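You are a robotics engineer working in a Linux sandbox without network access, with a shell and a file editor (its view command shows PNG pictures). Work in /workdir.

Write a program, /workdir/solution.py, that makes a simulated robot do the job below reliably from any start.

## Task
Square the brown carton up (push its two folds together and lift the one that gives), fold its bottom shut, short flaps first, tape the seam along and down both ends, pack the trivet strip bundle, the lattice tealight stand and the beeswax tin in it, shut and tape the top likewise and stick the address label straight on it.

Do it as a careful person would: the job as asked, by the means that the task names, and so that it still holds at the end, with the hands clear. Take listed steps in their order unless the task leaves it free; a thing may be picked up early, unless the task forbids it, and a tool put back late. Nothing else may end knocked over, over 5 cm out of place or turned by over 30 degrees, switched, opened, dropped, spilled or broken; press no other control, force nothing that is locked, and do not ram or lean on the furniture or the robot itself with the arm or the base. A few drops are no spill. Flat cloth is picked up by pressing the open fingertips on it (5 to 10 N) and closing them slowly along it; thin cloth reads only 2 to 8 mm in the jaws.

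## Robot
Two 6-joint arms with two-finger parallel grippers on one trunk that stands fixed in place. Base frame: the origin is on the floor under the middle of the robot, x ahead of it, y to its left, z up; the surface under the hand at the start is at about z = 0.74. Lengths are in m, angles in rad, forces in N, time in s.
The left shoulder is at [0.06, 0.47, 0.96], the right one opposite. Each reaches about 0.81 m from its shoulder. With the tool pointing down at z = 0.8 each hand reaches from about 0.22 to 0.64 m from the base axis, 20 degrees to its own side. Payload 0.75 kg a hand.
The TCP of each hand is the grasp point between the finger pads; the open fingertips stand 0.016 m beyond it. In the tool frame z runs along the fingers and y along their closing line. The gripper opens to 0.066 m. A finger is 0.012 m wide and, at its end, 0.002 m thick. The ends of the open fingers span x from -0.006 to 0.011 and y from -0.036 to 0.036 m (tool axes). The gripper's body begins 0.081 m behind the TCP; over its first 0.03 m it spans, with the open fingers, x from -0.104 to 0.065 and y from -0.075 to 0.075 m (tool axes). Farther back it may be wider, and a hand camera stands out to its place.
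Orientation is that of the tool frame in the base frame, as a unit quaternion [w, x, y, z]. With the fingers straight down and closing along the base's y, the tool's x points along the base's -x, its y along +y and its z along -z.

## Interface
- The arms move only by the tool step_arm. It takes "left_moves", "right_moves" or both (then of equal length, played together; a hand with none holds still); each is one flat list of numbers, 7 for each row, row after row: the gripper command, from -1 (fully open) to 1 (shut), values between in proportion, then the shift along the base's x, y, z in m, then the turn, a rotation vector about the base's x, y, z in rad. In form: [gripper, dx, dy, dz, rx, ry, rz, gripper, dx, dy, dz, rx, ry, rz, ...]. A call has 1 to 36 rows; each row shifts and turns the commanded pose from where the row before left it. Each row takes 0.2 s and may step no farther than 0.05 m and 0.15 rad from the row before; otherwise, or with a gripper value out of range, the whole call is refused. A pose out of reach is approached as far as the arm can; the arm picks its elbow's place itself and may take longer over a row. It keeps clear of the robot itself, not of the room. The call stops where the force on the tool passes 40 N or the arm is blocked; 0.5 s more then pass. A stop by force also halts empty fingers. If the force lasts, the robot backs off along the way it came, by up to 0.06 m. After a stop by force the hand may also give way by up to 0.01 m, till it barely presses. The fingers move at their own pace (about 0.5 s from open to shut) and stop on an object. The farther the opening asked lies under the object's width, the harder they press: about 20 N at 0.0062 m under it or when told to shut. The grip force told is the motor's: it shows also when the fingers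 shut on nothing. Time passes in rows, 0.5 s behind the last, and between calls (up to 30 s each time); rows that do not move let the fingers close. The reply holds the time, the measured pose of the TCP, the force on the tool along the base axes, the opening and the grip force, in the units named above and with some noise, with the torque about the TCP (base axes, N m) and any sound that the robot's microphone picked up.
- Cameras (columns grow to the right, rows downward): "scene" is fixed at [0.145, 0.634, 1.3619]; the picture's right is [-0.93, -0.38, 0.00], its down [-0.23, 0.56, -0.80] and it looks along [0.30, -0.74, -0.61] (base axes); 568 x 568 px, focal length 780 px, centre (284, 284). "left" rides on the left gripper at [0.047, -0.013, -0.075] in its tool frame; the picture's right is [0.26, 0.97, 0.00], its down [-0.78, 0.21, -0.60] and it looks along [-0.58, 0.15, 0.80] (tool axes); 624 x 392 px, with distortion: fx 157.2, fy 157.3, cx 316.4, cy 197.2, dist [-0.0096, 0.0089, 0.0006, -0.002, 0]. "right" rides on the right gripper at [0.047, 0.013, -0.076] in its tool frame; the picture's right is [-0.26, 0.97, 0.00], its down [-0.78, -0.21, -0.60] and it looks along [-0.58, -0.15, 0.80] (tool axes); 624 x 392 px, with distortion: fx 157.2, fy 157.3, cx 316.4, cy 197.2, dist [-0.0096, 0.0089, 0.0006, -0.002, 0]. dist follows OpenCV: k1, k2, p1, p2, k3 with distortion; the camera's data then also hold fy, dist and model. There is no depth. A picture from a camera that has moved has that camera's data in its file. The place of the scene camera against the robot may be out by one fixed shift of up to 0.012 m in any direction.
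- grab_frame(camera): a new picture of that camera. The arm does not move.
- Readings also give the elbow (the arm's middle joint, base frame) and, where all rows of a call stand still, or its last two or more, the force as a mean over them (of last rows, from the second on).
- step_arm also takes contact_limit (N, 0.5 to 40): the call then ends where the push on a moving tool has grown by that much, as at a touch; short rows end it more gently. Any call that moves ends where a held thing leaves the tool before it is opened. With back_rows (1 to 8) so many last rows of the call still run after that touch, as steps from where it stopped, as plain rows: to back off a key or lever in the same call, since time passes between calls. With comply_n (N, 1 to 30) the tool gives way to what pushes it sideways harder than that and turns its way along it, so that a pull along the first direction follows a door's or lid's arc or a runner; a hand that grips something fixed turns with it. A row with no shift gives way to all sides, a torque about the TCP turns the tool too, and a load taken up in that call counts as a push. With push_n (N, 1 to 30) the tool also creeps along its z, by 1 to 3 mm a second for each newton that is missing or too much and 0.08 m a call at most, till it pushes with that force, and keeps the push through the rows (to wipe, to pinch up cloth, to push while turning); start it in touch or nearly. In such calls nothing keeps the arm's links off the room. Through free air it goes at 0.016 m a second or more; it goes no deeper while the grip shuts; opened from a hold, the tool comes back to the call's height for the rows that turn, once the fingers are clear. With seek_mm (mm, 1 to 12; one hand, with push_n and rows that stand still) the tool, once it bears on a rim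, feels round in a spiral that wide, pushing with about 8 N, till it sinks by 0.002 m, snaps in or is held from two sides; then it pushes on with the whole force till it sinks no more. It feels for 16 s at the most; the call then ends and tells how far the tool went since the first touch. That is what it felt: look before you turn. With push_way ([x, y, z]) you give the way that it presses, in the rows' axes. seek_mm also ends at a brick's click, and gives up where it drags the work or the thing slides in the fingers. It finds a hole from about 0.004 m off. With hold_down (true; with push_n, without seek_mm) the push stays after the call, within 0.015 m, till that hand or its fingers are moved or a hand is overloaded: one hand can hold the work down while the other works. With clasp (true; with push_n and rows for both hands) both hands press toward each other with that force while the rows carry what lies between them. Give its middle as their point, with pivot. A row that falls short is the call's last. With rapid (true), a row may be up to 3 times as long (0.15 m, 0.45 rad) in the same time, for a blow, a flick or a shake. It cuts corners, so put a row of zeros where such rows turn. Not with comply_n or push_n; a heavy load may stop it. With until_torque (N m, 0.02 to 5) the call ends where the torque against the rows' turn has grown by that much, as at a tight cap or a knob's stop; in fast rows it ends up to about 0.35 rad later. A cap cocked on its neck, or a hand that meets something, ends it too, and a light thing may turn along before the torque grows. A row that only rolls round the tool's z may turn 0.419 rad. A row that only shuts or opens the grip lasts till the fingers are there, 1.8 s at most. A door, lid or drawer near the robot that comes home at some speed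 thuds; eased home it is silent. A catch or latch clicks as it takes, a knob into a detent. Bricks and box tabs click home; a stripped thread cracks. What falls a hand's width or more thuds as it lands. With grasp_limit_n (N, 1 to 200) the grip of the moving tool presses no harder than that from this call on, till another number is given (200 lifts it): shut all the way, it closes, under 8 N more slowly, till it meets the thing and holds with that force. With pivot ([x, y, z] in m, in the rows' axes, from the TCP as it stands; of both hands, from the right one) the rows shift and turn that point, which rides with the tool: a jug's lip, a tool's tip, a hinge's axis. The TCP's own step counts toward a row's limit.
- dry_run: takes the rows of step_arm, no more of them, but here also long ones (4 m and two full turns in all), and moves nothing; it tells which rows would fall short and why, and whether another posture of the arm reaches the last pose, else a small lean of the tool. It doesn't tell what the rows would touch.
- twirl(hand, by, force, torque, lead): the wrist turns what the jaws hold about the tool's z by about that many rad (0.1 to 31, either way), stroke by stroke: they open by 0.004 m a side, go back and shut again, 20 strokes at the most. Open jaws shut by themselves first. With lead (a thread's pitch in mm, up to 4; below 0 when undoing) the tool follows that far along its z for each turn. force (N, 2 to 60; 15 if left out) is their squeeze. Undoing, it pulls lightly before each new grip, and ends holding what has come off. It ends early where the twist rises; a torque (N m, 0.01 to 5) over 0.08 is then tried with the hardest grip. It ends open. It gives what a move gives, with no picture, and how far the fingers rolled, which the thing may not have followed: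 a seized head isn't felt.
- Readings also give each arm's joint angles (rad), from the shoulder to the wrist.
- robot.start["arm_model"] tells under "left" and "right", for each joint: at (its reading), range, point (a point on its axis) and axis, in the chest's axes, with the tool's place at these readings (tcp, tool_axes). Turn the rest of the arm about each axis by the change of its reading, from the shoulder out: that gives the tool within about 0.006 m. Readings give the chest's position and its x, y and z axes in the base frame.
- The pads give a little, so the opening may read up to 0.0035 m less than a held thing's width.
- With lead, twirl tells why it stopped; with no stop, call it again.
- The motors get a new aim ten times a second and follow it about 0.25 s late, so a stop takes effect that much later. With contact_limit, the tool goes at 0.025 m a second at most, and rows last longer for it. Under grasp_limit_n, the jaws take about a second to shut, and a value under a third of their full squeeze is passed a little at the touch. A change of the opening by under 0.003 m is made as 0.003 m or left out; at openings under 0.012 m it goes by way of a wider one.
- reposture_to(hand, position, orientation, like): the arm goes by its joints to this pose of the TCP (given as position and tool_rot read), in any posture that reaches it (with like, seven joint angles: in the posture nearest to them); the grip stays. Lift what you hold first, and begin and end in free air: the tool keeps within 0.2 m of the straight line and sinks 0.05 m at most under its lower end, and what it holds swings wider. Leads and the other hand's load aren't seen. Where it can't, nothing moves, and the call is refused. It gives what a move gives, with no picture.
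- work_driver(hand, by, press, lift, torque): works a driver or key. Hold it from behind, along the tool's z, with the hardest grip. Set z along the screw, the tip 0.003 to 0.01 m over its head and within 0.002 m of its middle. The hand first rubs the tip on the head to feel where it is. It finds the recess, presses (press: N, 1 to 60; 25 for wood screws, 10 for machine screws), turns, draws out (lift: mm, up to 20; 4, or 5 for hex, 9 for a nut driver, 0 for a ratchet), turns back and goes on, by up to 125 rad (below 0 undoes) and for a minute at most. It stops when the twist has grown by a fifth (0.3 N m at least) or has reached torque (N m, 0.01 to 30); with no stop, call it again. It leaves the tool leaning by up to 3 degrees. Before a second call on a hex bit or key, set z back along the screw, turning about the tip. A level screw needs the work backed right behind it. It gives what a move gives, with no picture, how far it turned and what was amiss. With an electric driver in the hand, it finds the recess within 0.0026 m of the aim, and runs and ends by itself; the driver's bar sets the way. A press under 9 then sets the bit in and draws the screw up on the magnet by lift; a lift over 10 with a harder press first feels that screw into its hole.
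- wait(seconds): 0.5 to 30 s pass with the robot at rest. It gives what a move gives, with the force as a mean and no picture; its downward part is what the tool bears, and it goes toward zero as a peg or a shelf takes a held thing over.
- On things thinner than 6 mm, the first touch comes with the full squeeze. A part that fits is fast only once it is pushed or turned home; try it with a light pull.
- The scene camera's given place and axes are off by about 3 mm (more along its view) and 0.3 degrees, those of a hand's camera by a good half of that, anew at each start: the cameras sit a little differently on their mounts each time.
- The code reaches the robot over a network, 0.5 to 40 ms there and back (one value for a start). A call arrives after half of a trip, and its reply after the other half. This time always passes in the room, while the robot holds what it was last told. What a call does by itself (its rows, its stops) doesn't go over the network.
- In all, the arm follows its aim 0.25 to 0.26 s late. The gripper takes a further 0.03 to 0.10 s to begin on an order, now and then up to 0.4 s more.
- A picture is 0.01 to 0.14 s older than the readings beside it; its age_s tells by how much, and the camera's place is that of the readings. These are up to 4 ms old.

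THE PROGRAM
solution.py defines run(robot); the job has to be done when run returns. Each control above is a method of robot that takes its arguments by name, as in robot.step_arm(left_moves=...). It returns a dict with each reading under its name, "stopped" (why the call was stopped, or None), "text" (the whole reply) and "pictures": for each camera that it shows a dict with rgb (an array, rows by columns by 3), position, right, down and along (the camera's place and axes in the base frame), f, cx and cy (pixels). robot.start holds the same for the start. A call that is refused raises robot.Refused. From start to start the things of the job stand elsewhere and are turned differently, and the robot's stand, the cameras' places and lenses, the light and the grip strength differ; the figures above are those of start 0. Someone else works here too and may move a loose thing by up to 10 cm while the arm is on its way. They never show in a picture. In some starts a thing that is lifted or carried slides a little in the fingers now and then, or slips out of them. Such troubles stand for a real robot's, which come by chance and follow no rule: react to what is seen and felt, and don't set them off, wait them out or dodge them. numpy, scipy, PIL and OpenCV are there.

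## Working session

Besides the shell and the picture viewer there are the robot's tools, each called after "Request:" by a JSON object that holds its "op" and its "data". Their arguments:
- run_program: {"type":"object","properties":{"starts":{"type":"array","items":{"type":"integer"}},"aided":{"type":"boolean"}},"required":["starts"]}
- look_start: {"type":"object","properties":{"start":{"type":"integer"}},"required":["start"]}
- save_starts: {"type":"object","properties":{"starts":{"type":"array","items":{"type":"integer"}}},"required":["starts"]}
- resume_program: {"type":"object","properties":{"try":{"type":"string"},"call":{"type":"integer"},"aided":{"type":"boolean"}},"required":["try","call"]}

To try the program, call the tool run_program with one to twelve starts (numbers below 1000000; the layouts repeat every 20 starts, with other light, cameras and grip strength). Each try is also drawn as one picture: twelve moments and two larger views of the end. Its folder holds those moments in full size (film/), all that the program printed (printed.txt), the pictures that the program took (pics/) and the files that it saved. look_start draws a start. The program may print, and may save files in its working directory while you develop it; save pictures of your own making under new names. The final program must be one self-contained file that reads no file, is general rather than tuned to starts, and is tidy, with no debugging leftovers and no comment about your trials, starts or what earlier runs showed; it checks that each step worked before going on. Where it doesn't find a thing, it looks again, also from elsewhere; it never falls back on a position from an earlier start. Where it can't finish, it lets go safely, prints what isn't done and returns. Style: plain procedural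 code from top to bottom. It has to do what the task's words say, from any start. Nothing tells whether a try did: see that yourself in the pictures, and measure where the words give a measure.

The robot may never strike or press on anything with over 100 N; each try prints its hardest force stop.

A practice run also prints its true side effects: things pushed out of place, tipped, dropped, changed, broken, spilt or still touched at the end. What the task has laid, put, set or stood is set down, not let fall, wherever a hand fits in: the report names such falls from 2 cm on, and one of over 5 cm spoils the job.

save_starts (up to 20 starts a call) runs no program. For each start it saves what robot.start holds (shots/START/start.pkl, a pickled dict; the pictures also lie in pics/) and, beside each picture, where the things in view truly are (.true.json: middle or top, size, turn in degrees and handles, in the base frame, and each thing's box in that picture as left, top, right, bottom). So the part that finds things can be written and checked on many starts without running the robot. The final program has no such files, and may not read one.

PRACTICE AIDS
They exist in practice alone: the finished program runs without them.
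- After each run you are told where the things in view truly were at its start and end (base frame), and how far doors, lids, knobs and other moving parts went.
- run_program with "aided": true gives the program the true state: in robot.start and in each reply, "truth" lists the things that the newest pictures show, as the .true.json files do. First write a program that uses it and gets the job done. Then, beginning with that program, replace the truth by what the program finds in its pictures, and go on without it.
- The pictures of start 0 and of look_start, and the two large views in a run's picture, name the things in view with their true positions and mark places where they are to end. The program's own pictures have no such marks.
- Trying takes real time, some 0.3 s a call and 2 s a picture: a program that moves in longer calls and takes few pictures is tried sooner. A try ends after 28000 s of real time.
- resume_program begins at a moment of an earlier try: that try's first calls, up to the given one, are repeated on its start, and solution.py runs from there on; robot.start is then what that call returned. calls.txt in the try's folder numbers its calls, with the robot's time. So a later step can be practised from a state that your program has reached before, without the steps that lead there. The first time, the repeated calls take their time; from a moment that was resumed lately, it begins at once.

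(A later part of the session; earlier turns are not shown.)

```bash
cd /workdir; ls; wc -l dev/src/*.py; cat solution.py
```

```text
dev
pics
runs
shots
solution.py
start0
   81 dev/src/a_geometry.py
  326 dev/src/b_arm.py
  358 dev/src/c_vision.py
  156 dev/src/d_find.py
  250 dev/src/e_carry.py
  199 dev/src/f_carton.py
  158 dev/src/g_flaps.py
  186 dev/src/h_tape.py
   98 dev/src/i_pack.py
    6 dev/src/z_run.py
 1818 total
import sys; sys.path.insert(0,'/workdir/dev')
from w import *
def tell(t):
    take('left'); take('right'); take('scene'); print(t,truth()[3][:4],truth()[0])
sol.TELL=tell
def body_():
    unsplay(15); mark('u1'); unsplay(25); mark('u2')
@guard
def run(robot):
    restore(robot,79,580); body_()
```

```bash
cd /workdir; cat dev/src/a_geometry.py dev/src/b_arm.py; cat dev/w.py
```

```text
"""Erects a carton, tapes its bottom, packs three goods, tapes its top and labels it.

The program first calibrates both arms and all cameras on the flat carton. From then on it
fits a model of the carton to the edges in its pictures before and after every step.
Lengths are in m, forces in N, joint angles in rad and all other angles in degrees.
"""
import itertools

import cv2
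import numpy as np
from scipy.ndimage import maximum_filter1d
from scipy.spatial.transform import Rotation

X, Y, Z = np.eye(3)
NIL = np.zeros(3)
TABLE = 0.74


# ---------------------------------------------------------------- geometry

def vec(*values):
    return np.array(values, float)


def unit(v):
    return v / np.linalg.norm(v)


def level(v):
    return v * vec(1, 1, 0)


def cos(angle):
    return np.cos(np.radians(angle))


def sin(angle):
    return np.sin(np.radians(angle))


def wrap(angle, period=360):
    return (angle + period / 2) % period - period / 2


def heading(v):
    return np.degrees(np.arctan2(v[1], v[0]))


def compass(angle):
    return vec(cos(angle), sin(angle), 0)


def rotation(vector):
    return cv2.Rodrigues(np.asarray(vector, float))[0]


def about(axis, angle):
    return rotation(np.radians(angle) * axis)


def turn_between(a, b):
    """The rotation vector, in rad, that takes the axes a to the axes b."""
    return Rotation.from_matrix(b @ a.T).as_rotvec()


def frame(z, x):
    """Axes with the given z whose x lies as near to the given x as it can."""
    z = unit(z)
    y = unit(np.cross(z, x))
    return np.column_stack([np.cross(y, z), y, z])


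def blend(a, b, t):
    """The pose that lies the share t of the way from pose a to pose b."""
    return a[0] + t * (b[0] - a[0]), rotation(t * turn_between(a[1], b[1])) @ a[1]


def shares(n):
    return np.linspace(0, 1, max(int(np.ceil(n)), 1) + 1)[1:]


# ---------------------------------------------------------------- arm model

HANDS = ("left", "right")
SIDE = {"left": 1, "right": -1}
OTHER = {"left": "right", "right": "left"}
SHOULDER = {"left": vec(0.06, 0.47, 0.96), "right": vec(0.06, -0.47, 0.96)}
JOINT_SIGN = {"left": vec(-1, 1, 1, -1, 1, -1), "right": vec(1, 1, 1, 1, 1, 1)}
LINKS = ((Z, NIL), (Y, vec(0.0595, 0, 0.3)), (Y, 0.2 * Z), (Z, 0.1 * Z), (Y, 0.1 * Z), (Z, 0.1 * Z))
LOWEST = vec(-3.0, -1.78, 0.07, -2.98, -1.78, -2.95)
HIGHEST = vec(3.0, 1.19, 3.07, 2.98, 2.15, 2.95)
STIFFNESS = vec(80, 160, 160, 50, 80, 20)
FRICTION = vec(0.006, 0.0095, 0.008, 0.004, 0.003, 0.005)
SAG = vec(0, -0.016, -0.008, 0, 0, 0)
HOME = {"left": vec(-0.7, -0.1, 1.75), "right": vec(-0.1, -0.2, 1.85)}
OPEN = 0.066
TIP = 0.016


def chain(hand, q):
    """The tool's pose at the joint angles q, and a point and the axis of each joint."""
    p, R = SHOULDER[hand], np.eye(3)
    points, axes = [], []
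    for angle, (axis, link) in zip(q, LINKS):
        points.append(p)
        axes.append(R @ axis)
        R = R @ rotation(angle * axis)
        p = p + R @ link
    return p, R, np.array(points), np.array(axes)


def forward(hand, q):
    return chain(hand, q)[:2]


def jacobian(hand, q):
    p, _, points, axes = chain(hand, q)
    return np.cross(axes, p - points).T


def postures(hand, p, R):
    """The joint angles that reach a pose, one set for each way of bending the wrist."""
    wrist = p - 0.2 * R[:, 2] - SHOULDER[hand]
    upper, offset = np.hypot(0.0595, 0.3), np.arctan2(0.0595, 0.3)
    bend = (wrist @ wrist - upper ** 2 - 0.09) / (0.6 * upper)
    if abs(bend) > 0.95:
        return []
    bend = np.arccos(bend)
    q1 = np.arctan2(wrist[1], wrist[0])
    q2 = np.arccos(unit(wrist)[2]) - np.arctan2(0.3 * np.sin(bend), upper + 0.3 * np.cos(bend))
    M = (rotation(q1 * Z) @ rotation((q2 + bend) * Y)).T @ R
    return [vec(q1, q2 - offset, bend + offset, np.arctan2(s * M[1, 2], s * M[0, 2]),
                s * np.arccos(np.clip(M[2, 2], -1, 1)), np.arctan2(s * M[2, 1], -s * M[2, 0]))
            for s in (1, -1)]


def inverse(hand, p, R, near):
    """The joint angles for a pose that carry on from the posture near, or None."""
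    found = [q for q in postures(hand, p, R) if q[4] * near[4] >= 0]
    return near + wrap(found[0] - near, 2 * np.pi) if found else None


def leeway(hand, poses, q):
    """How far the joints stay from their limits along the poses, from the posture q on."""
    least = np.inf
    for p, R, *_ in poses:
        q = inverse(hand, p, R, q)
        if q is None:
            return -np.inf
        least = min(least, *(q - LOWEST), *(HIGHEST - q), abs(q[4]) - 0.1)
    return least


def best_posture(hand, poses):
    """The posture at the first pose that serves best for all of them, with its merit."""
    rated = [(min(leeway(hand, poses, q), 0.3) + 0.02 * np.sign(q[4]), q)
             for q in postures(hand, *poses[0][:2])]
    return max(rated, key=lambda r: r[0], default=(-np.inf, None))


def tip_at(point, R):
    """The pose that puts the ends of the fingers at a point."""
    return point - TIP * R[:, 2], R


def touching(point, inward, side, lean):
    """The pose that sets the open fingertips on a face, with the camera toward one side.

    A positive lean takes the wrist toward that side too.
    """
    R = frame(cos(lean) * inward - sin(lean) * side, side)
    return point - R @ vec(np.clip(0.0025 + 0.001 * lean, -0.006, 0.011), 0, TIP), R


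# ---------------------------------------------------------------- moving
# An aim is (position, axes, opening, push); what is left out or None stays as it is, except
# that the push goes back to zero. Aims are true poses: the joints' zero errors, sag and
# friction are made up for, and a push is made by commanding the soft joints past the aim.

LINK = {}
ARM = {}
GUN = {}


def call(name, **arguments):
    reply = getattr(LINK["robot"], name)(**arguments)
    if "left_position" in reply:
        LINK["reading"] = reply
    return reply


def read_pose(hand):
    w, x, y, z = LINK["reading"][hand + "_tool_rot"]
    return vec(*LINK["reading"][hand + "_position"]), Rotation.from_quat([x, y, z, w]).as_matrix()


def read_joints(hand):
    q = np.delete(LINK["reading"][hand + "_joint angles"], 2) * JOINT_SIGN[hand]
    J = jacobian(hand, q)
    error = read_pose(hand)[0] - forward(hand, q)[0]
    return q + J.T @ np.linalg.solve(J @ J.T + 1e-3 * np.eye(3), error)


def joints(hand):
    return read_joints(hand) + BELIEF["x"][ZERO[hand]]


def pose(hand):
    return forward(hand, joints(hand))


def fingertips(hand):
    p, R = pose(hand)
    return p + TIP * R[:, 2]


def lag(hand):
    """How far the hand is from its aim."""
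    return pose(hand)[0] - ARM[hand]["p"]


def opening(hand):
    return LINK["reading"][hand + "_finger_gap"]


def adopt(hand):
    """Takes the place where the hand has come to rest as its aim."""
    p, R = pose(hand)
    ARM[hand].update(p=p, R=R, q=joints(hand), push=NIL, way=np.zeros(6), sent=read_pose(hand))


def send(commands, **options):
    """Plays lists of commanded (position, axes, opening), cut into rows that are allowed."""
    rows = {hand: [] for hand in commands}
    for step in zip(*commands.values()):
        ends = [(ARM[hand]["sent"], end) for hand, end in zip(commands, step)]
        count = max(max(np.linalg.norm(b[0] - a[0]) / 0.049,
                        np.linalg.norm(turn_between(a[1], b[1])) / 0.148) for a, b in ends)
        count = len(shares(count))
        for hand, (a, b) in zip(commands, ends):
            row = [1 - 2 * b[2] / OPEN, *(b[0] - a[0]) / count, *turn_between(a[1], b[1]) / count]
            rows[hand] += [row] * count
            ARM[hand]["sent"] = b[:2]
    for first in range(0, len(rows[hand]), 36):
        moves = {h + "_moves": np.ravel(r[first:first + 36]).tolist() for h, r in rows.items()}
        reply = call("step_arm", **moves, **options)
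        if reply["stopped"] or "out of reach" in reply["text"] or "would meet" in reply["text"]:
            for hand in commands:
                adopt(hand)
            raise RuntimeError(f"a move was cut short ({reply['stopped'] or 'no room'})")
    return reply


def command(hand):
    """The pose to command so that the hand truly gets to its aim and pushes as wanted."""
    arm = ARM[hand]
    q = arm["q"] - BELIEF["x"][ZERO[hand]] + arm["bias"] + FRICTION * arm["way"]
    return *forward(hand, q + jacobian(hand, arm["q"]).T @ arm["push"] / STIFFNESS), arm["gap"]


def follow(paths, free=True, **options):
    """Plays lists of (joint angles, opening, push). In free air the arms' sag is learnt."""
    count = max(map(len, paths.values()))
    before = {hand: joints(hand) for hand in paths}
    commands = {hand: [] for hand in paths}
    for hand, path in paths.items():
        arm = ARM[hand]
        for q, gap, push in path + path[-1:] * (count - len(path)):
            arm.update(way=np.clip(arm["way"] + (q - arm["q"]) / 0.002, -1, 1), q=q, gap=gap, push=push)
            commands[hand].append(command(hand))
        arm["p"], arm["R"] = forward(hand, q)
    reply = send(commands, **options)
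    for hand in paths:
        arm, q = ARM[hand], joints(hand)
        if free and not arm["push"].any():
            moved = np.abs(q - before[hand]) > 0.004
            arm["bias"] = arm["bias"] + 0.5 * np.clip(arm["q"] - q, -0.02, 0.02) * moved
    return reply


def complete(hand, aim):
    arm = ARM[hand]
    given = itertools.zip_longest(aim, (arm["p"], arm["R"], arm["gap"], NIL))
    return tuple(usual if value is None else value for value, usual in given)


def play(paths, **options):
    """Moves the hands through lists of aims, one row for each."""
    steps = {hand: [] for hand in paths}
    for hand, aims in paths.items():
        q = ARM[hand]["q"]
        for p, R, gap, push in (complete(hand, aim) for aim in aims):
            q = inverse(hand, p, R, q)
            if q is None or (q < LOWEST - 0.03).any() or (q > HIGHEST + 0.03).any():
                raise RuntimeError(f"the {hand} hand cannot reach {p.round(2)}")
            steps[hand].append((q, gap, push))
    return follow(steps, **options)


def go(aims, step=0.03, still=0, **options):
    """Moves the hands in straight lines, by at most step a row, then rests for some rows."""
    ends = {hand: (complete(hand, (None, None, None, ARM[hand]["push"])), complete(hand, aim))
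            for hand, aim in aims.items()}
    count = max(max(np.linalg.norm(b[0] - a[0]) / step, np.linalg.norm(b[3] - a[3]) / 5,
                    np.linalg.norm(turn_between(a[1], b[1])) / 0.12) for a, b in ends.values())
    times = [*shares(count)] + [1] * still
    return play({hand: [(*blend(a, b, t), b[2], a[3] + t * (b[3] - a[3])) for t in times]
                 for hand, (a, b) in ends.items()}, **options)


def shift(offsets, **options):
    return go({hand: (ARM[hand]["p"] + offset,) for hand, offset in offsets.items()}, **options)


def settle(*hands, within=0.001, weights=1):
    """Takes out what is left of the hands' errors in free air."""
    for _ in range(3):
        commands = {}
        for hand in hands:
            arm = ARM[hand]
            error = (arm["p"] - pose(hand)[0]) * weights
            if np.abs(error).max() > within:
                J = jacobian(hand, arm["q"])[:, :3]
                change = np.r_[J.T @ np.linalg.solve(J @ J.T + 1e-3 * np.eye(3), error), NIL]
                change *= np.abs(change) > 0.001
                way = np.where(change, np.sign(change), arm["way"])
                arm.update(bias=arm["bias"] + change - 0.15 * FRICTION * (way - arm["way"]), way=way)
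                commands[hand] = [command(hand)]
        if not commands:
            return
        send(commands)


def spring(hand):
    """The stiffness of the hand at its aim, in N/m."""
    J = jacobian(hand, ARM[hand]["q"])
    return np.linalg.inv(J / STIFFNESS @ J.T)


def track(aims, limit, **options):
    """Goes on against a load, pushing as hard as the last step showed to be needed."""
    pushing = {}
    for hand, aim in aims.items():
        push = ARM[hand]["push"] + 0.8 * spring(hand) @ (ARM[hand]["p"] - pose(hand)[0])
        pushing[hand] = (*complete(hand, aim)[:3], push * limit / max(np.linalg.norm(push), limit))
    return go(pushing, free=False, **options)


def reposture(hand, q):
    """Sends a hand in free air to a posture close by, which also renews its commanded pose."""
    arm = ARM[hand]
    arm.update(q=q, push=NIL, way=np.zeros(6))
    arm["p"], arm["R"] = forward(hand, q)
    arm["sent"] = p, R = command(hand)[:2]
    call("reposture_to", hand=hand, position=p.tolist(),
         orientation=np.roll(Rotation.from_matrix(R).as_quat(), 1).tolist(),
         like=np.insert(q * JOINT_SIGN[hand], 2, 0).tolist())


def swing(goals, gaps=None, pace=0.14):
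    """Moves the arms by their joints through lists of postures."""
    paths = {}
    for hand, stops in goals.items():
        gap = (gaps or {}).get(hand, ARM[hand]["gap"])
        paths[hand] = [(a + t * (b - a), gap, NIL) for a, b in zip([ARM[hand]["q"]] + stops, stops)
                       for t in shares(np.abs((b - a) * vec(1.5, 1.5, 1.5, 1, 1, 1)).max() / pace)]
    follow(paths)


def at_home(hand, q):
    return np.r_[HOME[hand], q[3:]]


def travel(goals, gaps=None, pace=0.14):
    """Takes the arms to new postures by way of their high places, where the wrists turn."""
    stops = {hand: [at_home(hand, ARM[hand]["q"])] for hand in goals}
    for hand, q in goals.items():
        if q[4] * ARM[hand]["q"][4] < 0:
            straight = at_home(hand, (q + ARM[hand]["q"]) / 2)
            straight[4] = -0.2 * np.sign(q[4])
            swing({hand: stops[hand] + [straight]}, pace=pace)
            reposture(hand, straight * vec(1, 1, 1, 1, -1, 1))
            stops[hand] = []
    swing({hand: stops[hand] + [at_home(hand, q), q] for hand, q in goals.items()}, gaps, pace)


def reach(plans, **options):
    """Travels to the first aim of each hand's plan, in a posture that suits the whole plan."""
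    goals = {}
    for hand, aims in plans.items():
        merit, goals[hand] = best_posture(hand, aims)
        if merit < -0.05:
            raise RuntimeError(f"the {hand} hand cannot work at {aims[0][0].round(2)}")
    travel(goals, {hand: complete(hand, aims[0])[2] for hand, aims in plans.items()}, **options)


def go_home(*hands):
    swing({hand: [at_home(hand, ARM[hand]["q"])] for hand in hands})


def stand_back(hand):
    """Swings a hand aside, to leave the middle of the table to the other one."""
    home = at_home(hand, ARM[hand]["q"])
    if abs(ARM[hand]["q"][0]) > 0.05:
        swing({hand: [home, np.r_[0, home[1:]]]})


"""dev wrapper around sol.py: counts calls, keeps truth, saves/restores state"""
import sys, pickle, glob, os, traceback, time
sys.path.insert(0,'/workdir/dev')
import numpy as np
import sol
from sol import *
import box
np.set_printoptions(precision=4,suppress=True,linewidth=170)
D={'n':0,'T':{},'new':{},'pics':[]}
STATE=[k for k in ('ARM','BELIEF','THING','SITE','GUN') if hasattr(sol,k)]
_call=sol.call; _take=sol.take
def dcall(name,**kw):
    D['n']+=1; r=_call(name,**kw)
    if name=='grab_frame' and r.get('truth') is not None: D['new']={t['name']:t for t in r['truth']}; D['T'].update(D['new'])
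    if r.get('heard') and D.get('loud',1): print('      heard',D['n'],r['heard'])
    if r.get('stopped') or 'out of reach' in r.get('text','') or 'would meet' in r.get('text',''): print('   STOP',D['n'],name,r.get('stopped'),[l[:160] for l in r['text'].split('\n') if 'reach' in l or 'meet' in l])
    snap(); return r
def dtake(name):
    p=_take(name); p['truth']=D['new']; p['n']=D['n']; return p
sol.call=call=dcall; sol.take=take=dtake
def snap():
    if D.get('dry'): return
    with open('states.pkl','ab') as f: pickle.dump(dict(n=D['n'],T=D['T'],reading={k:v for k,v in LINK['reading'].items() if k not in('pictures','truth','arm_model')},**{k:getattr(sol,k) for k in STATE}),f)
def states(run,start='*'):
    o={}
    with open(glob.glob(f'/workdir/runs/{run:03d}_start{start}')[0]+'/states.pkl','rb') as f:
        while True:
            try: s=pickle.load(f)
            except EOFError: return o
            o[s['n']]=s
def restore(robot,run,n,start='*'):
    s=states(run,start)[n]; D.update(n=n,T=s['T']); LINK.update(robot=robot,reading=s['reading'])
    for k in STATE: getattr(sol,k).clear(); getattr(sol,k).update(s.get(k,{}))
def mark(name): snap(); print('MARK',name,'call',D['n'],'t',LINK['reading']['time_s'])
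def slim(p): return {k:v for k,v in p.items() if k not in('light','warmth','card','red','yellow','wood','vivid','white','clear')}
def guard(f):
    def run(robot):
        try: f(robot)
        except Exception as e:
            print('ABORT',repr(e)[:200],[(t.name,t.lineno) for t in traceback.extract_tb(e.__traceback__)][1:])
        if not D.get('dry'): snap(); print('.\n'*3+' '*3000)
    return run
NAMES={'trivet':'trivet strip bundle','stand':'lattice tealight stand','tin':'beeswax tin','label':'address label','gun':'red tape gun'}
def true_place(name,T=None):
    t=(T or D['T'])[NAMES[name]]; c=np.array(t['handles'][0] if name=='gun' else t['centre']); return c+D.get('off',NIL),t['yaw']+(90 if name=='label' else 0)
PERIOD={'trivet':180,'stand':90,'tin':1,'label':180,'gun':360}
def to_robot(p,R=None):
    Q,t=D['T'].get('frame',(np.eye(3),NIL)); return Q@p+t if R is None else (Q@p+t,Q@R)
def true_place(name,T=None):
    t=(T or D['T'])[NAMES[name]]; c=np.array(t['handles'][0] if name=='gun' else t['centre']); return to_robot(c),t['yaw']+(90 if name=='label' else 0)+heading(D['T'].get('frame',(np.eye(3),))[0][:,0])
def align():
    D['T'].pop('frame',None); N=[n for n in NAMES if NAMES[n] in D['T']]
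    a=level(np.array([true_place(n)[0] for n in N]+[box.state(D['T'])[0]]*3)); b=level(np.array([THING[n][0] for n in N]+[carton()[0]]*3)); A,B=a-a.mean(0),b-b.mean(0)
    Q=about(Z,np.degrees(np.arctan2(np.cross(A,B)[:,2].sum(),(A*B).sum()))); D['T']['frame']=Q,b.mean(0)-Q@a.mean(0)
    print('align',(D['T']['frame'][1]*1000).round(),round(heading(Q[:,0]),1),'worst',np.abs(A@Q.T-B).max().round(4))
FL=[f'{n} {e} flap' for e in('top','bottom') for n in box.WALLS]
def truth(T=None):
    p,R,th,ang=box.state(T or D['T']); return (*to_robot(p,R),th,np.array([ang.get(k,np.nan) for k in FL]))
def compare(tag,T):
    p,R,c,f=carton(); s='%s n=%d (%.3f %.3f %.3f) yaw %.0f c %.0f f %s'%(tag,D['n'],*p,heading(R[:,0]),c,' '.join('%.0f'%a for a in f))
    try:
        q,Q,th,g=truth(T); e=(p-q)*1000; a=np.degrees(np.linalg.norm(turn_between(R,Q))); s+=' | err %.0f %.0f %.0f a %.1f c %.0f'%(*e,a,c-th)+''.join(' f%d=%.0f'%(i,g[i]) for i in range(8) if abs(f[i]-g[i])>5)
    except Exception as e: s+=' | no truth'
    print(s)
_look=sol.look
def dlook(*cams,**kw):
    if D.get('dry'): return [0,0]
    B={k:v.copy() for k,v in BELIEF.items()}; got=[]; tk=sol.take; sol.take=lambda c:(got.append(tk(c)),got[-1])[1]
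    try: return _look(*cams,**kw)
    finally:
        sol.take=tk; T={}
        for p in got: T.update(p['truth'])
        tag=sys._getframe(1).f_code.co_name
        with open('looks.pkl','ab') as f: pickle.dump(dict(tag=tag,n=D['n'],B=B,kw=kw,pics=[slim(p) for p in got],T=T,frame=D['T'].get('frame')),f)
        if D.get('loud',1): compare(tag,T)
        snap()
sol.look=look=dlook
def true_gun(T):
    g=T['red tape gun']; p,R=pose('right'); h,c=[R.T@(to_robot(np.array(v))-p) for v in (g['handles'][0],g['centre'])]
    ax=unit((c-h)*[1,0,1]); tw=np.arctan2((c-h)[1],np.hypot((c-h)[0],(c-h)[2]))-np.arctan2(.018,.093); G=rotation(tw*np.cross(ax,Y))@np.column_stack([ax,Y,np.cross(ax,Y)])
    return h,G,np.degrees(np.arctan2(ax[0],ax[2])),np.degrees(tw)
def tell_gun(tag,cams=('right',)):
    if D.get('dry'): return
    pics=[take(c) for c in cams]; T={}
    for q in pics: T.update(q['truth'])
    with open('guns.pkl','ab') as f: pickle.dump(dict(tag=tag,n=D['n'],B={k:v.copy() for k,v in BELIEF.items()},pics=[slim(p) for p in pics],T=T,frame=D['T'].get('frame')),f)
    if 'red tape gun' not in T: print(tag,'no gun'); return
    h,G,a,tw=true_gun(T); p,R=pose('right'); r=p+R@(h+G@ROLLER); s='%s n=%d h %s swing %.1f twist %.1f'%(tag,D['n'],(h*1000).round(),a,tw)
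    try:
        q,Q,th,g=truth(T); u=outward(Q,'right'); d=r-q-LID*Z; s+=' roller %.0f %.0f %.0f'%(1000*(d@u),1000*(d@np.cross(Z,u)),1000*d[2])+' carton %s tilt %.1f'%(((q-carton()[0])*1000).round(),np.degrees(np.arccos(abs(Q[2,2]))))
    except Exception: pass
    print(s,'e',[((pose(k)[0]-ARM[k]['p'])*1000).round() for k in HANDS]); return h,G
_measure=sol.measure_gun
def dmeasure(first=False):
    if D.get('dry'): return
    got=[]; tk=sol.take; sol.take=lambda c:(got.append(tk(c)),got[-1])[1]; before=GUN['state']
    try: _measure(first)
    finally:
        sol.take=tk; T=got[0]['truth']; snap()
        with open('guns.pkl','ab') as f: pickle.dump(dict(tag='m',n=D['n'],before=before,first=first,B={k:v.copy() for k,v in BELIEF.items()},pics=[slim(got[0])],T=T,frame=D['T'].get('frame')),f)
        if 'red tape gun' in T:
            h,G,a,tw=true_gun(T); q,Q=in_hand(GUN['state']); e=(q+Q@ROLLER-h-G@ROLLER)*1000
            if D.get('loud',1) or np.abs(e).max()>7: print('gun n=%d h %s swing %.0f twist %.0f err %s'%(D['n'],(h*1000).round(),a,tw,e.round()))
sol.measure_gun=measure_gun=dmeasure
```

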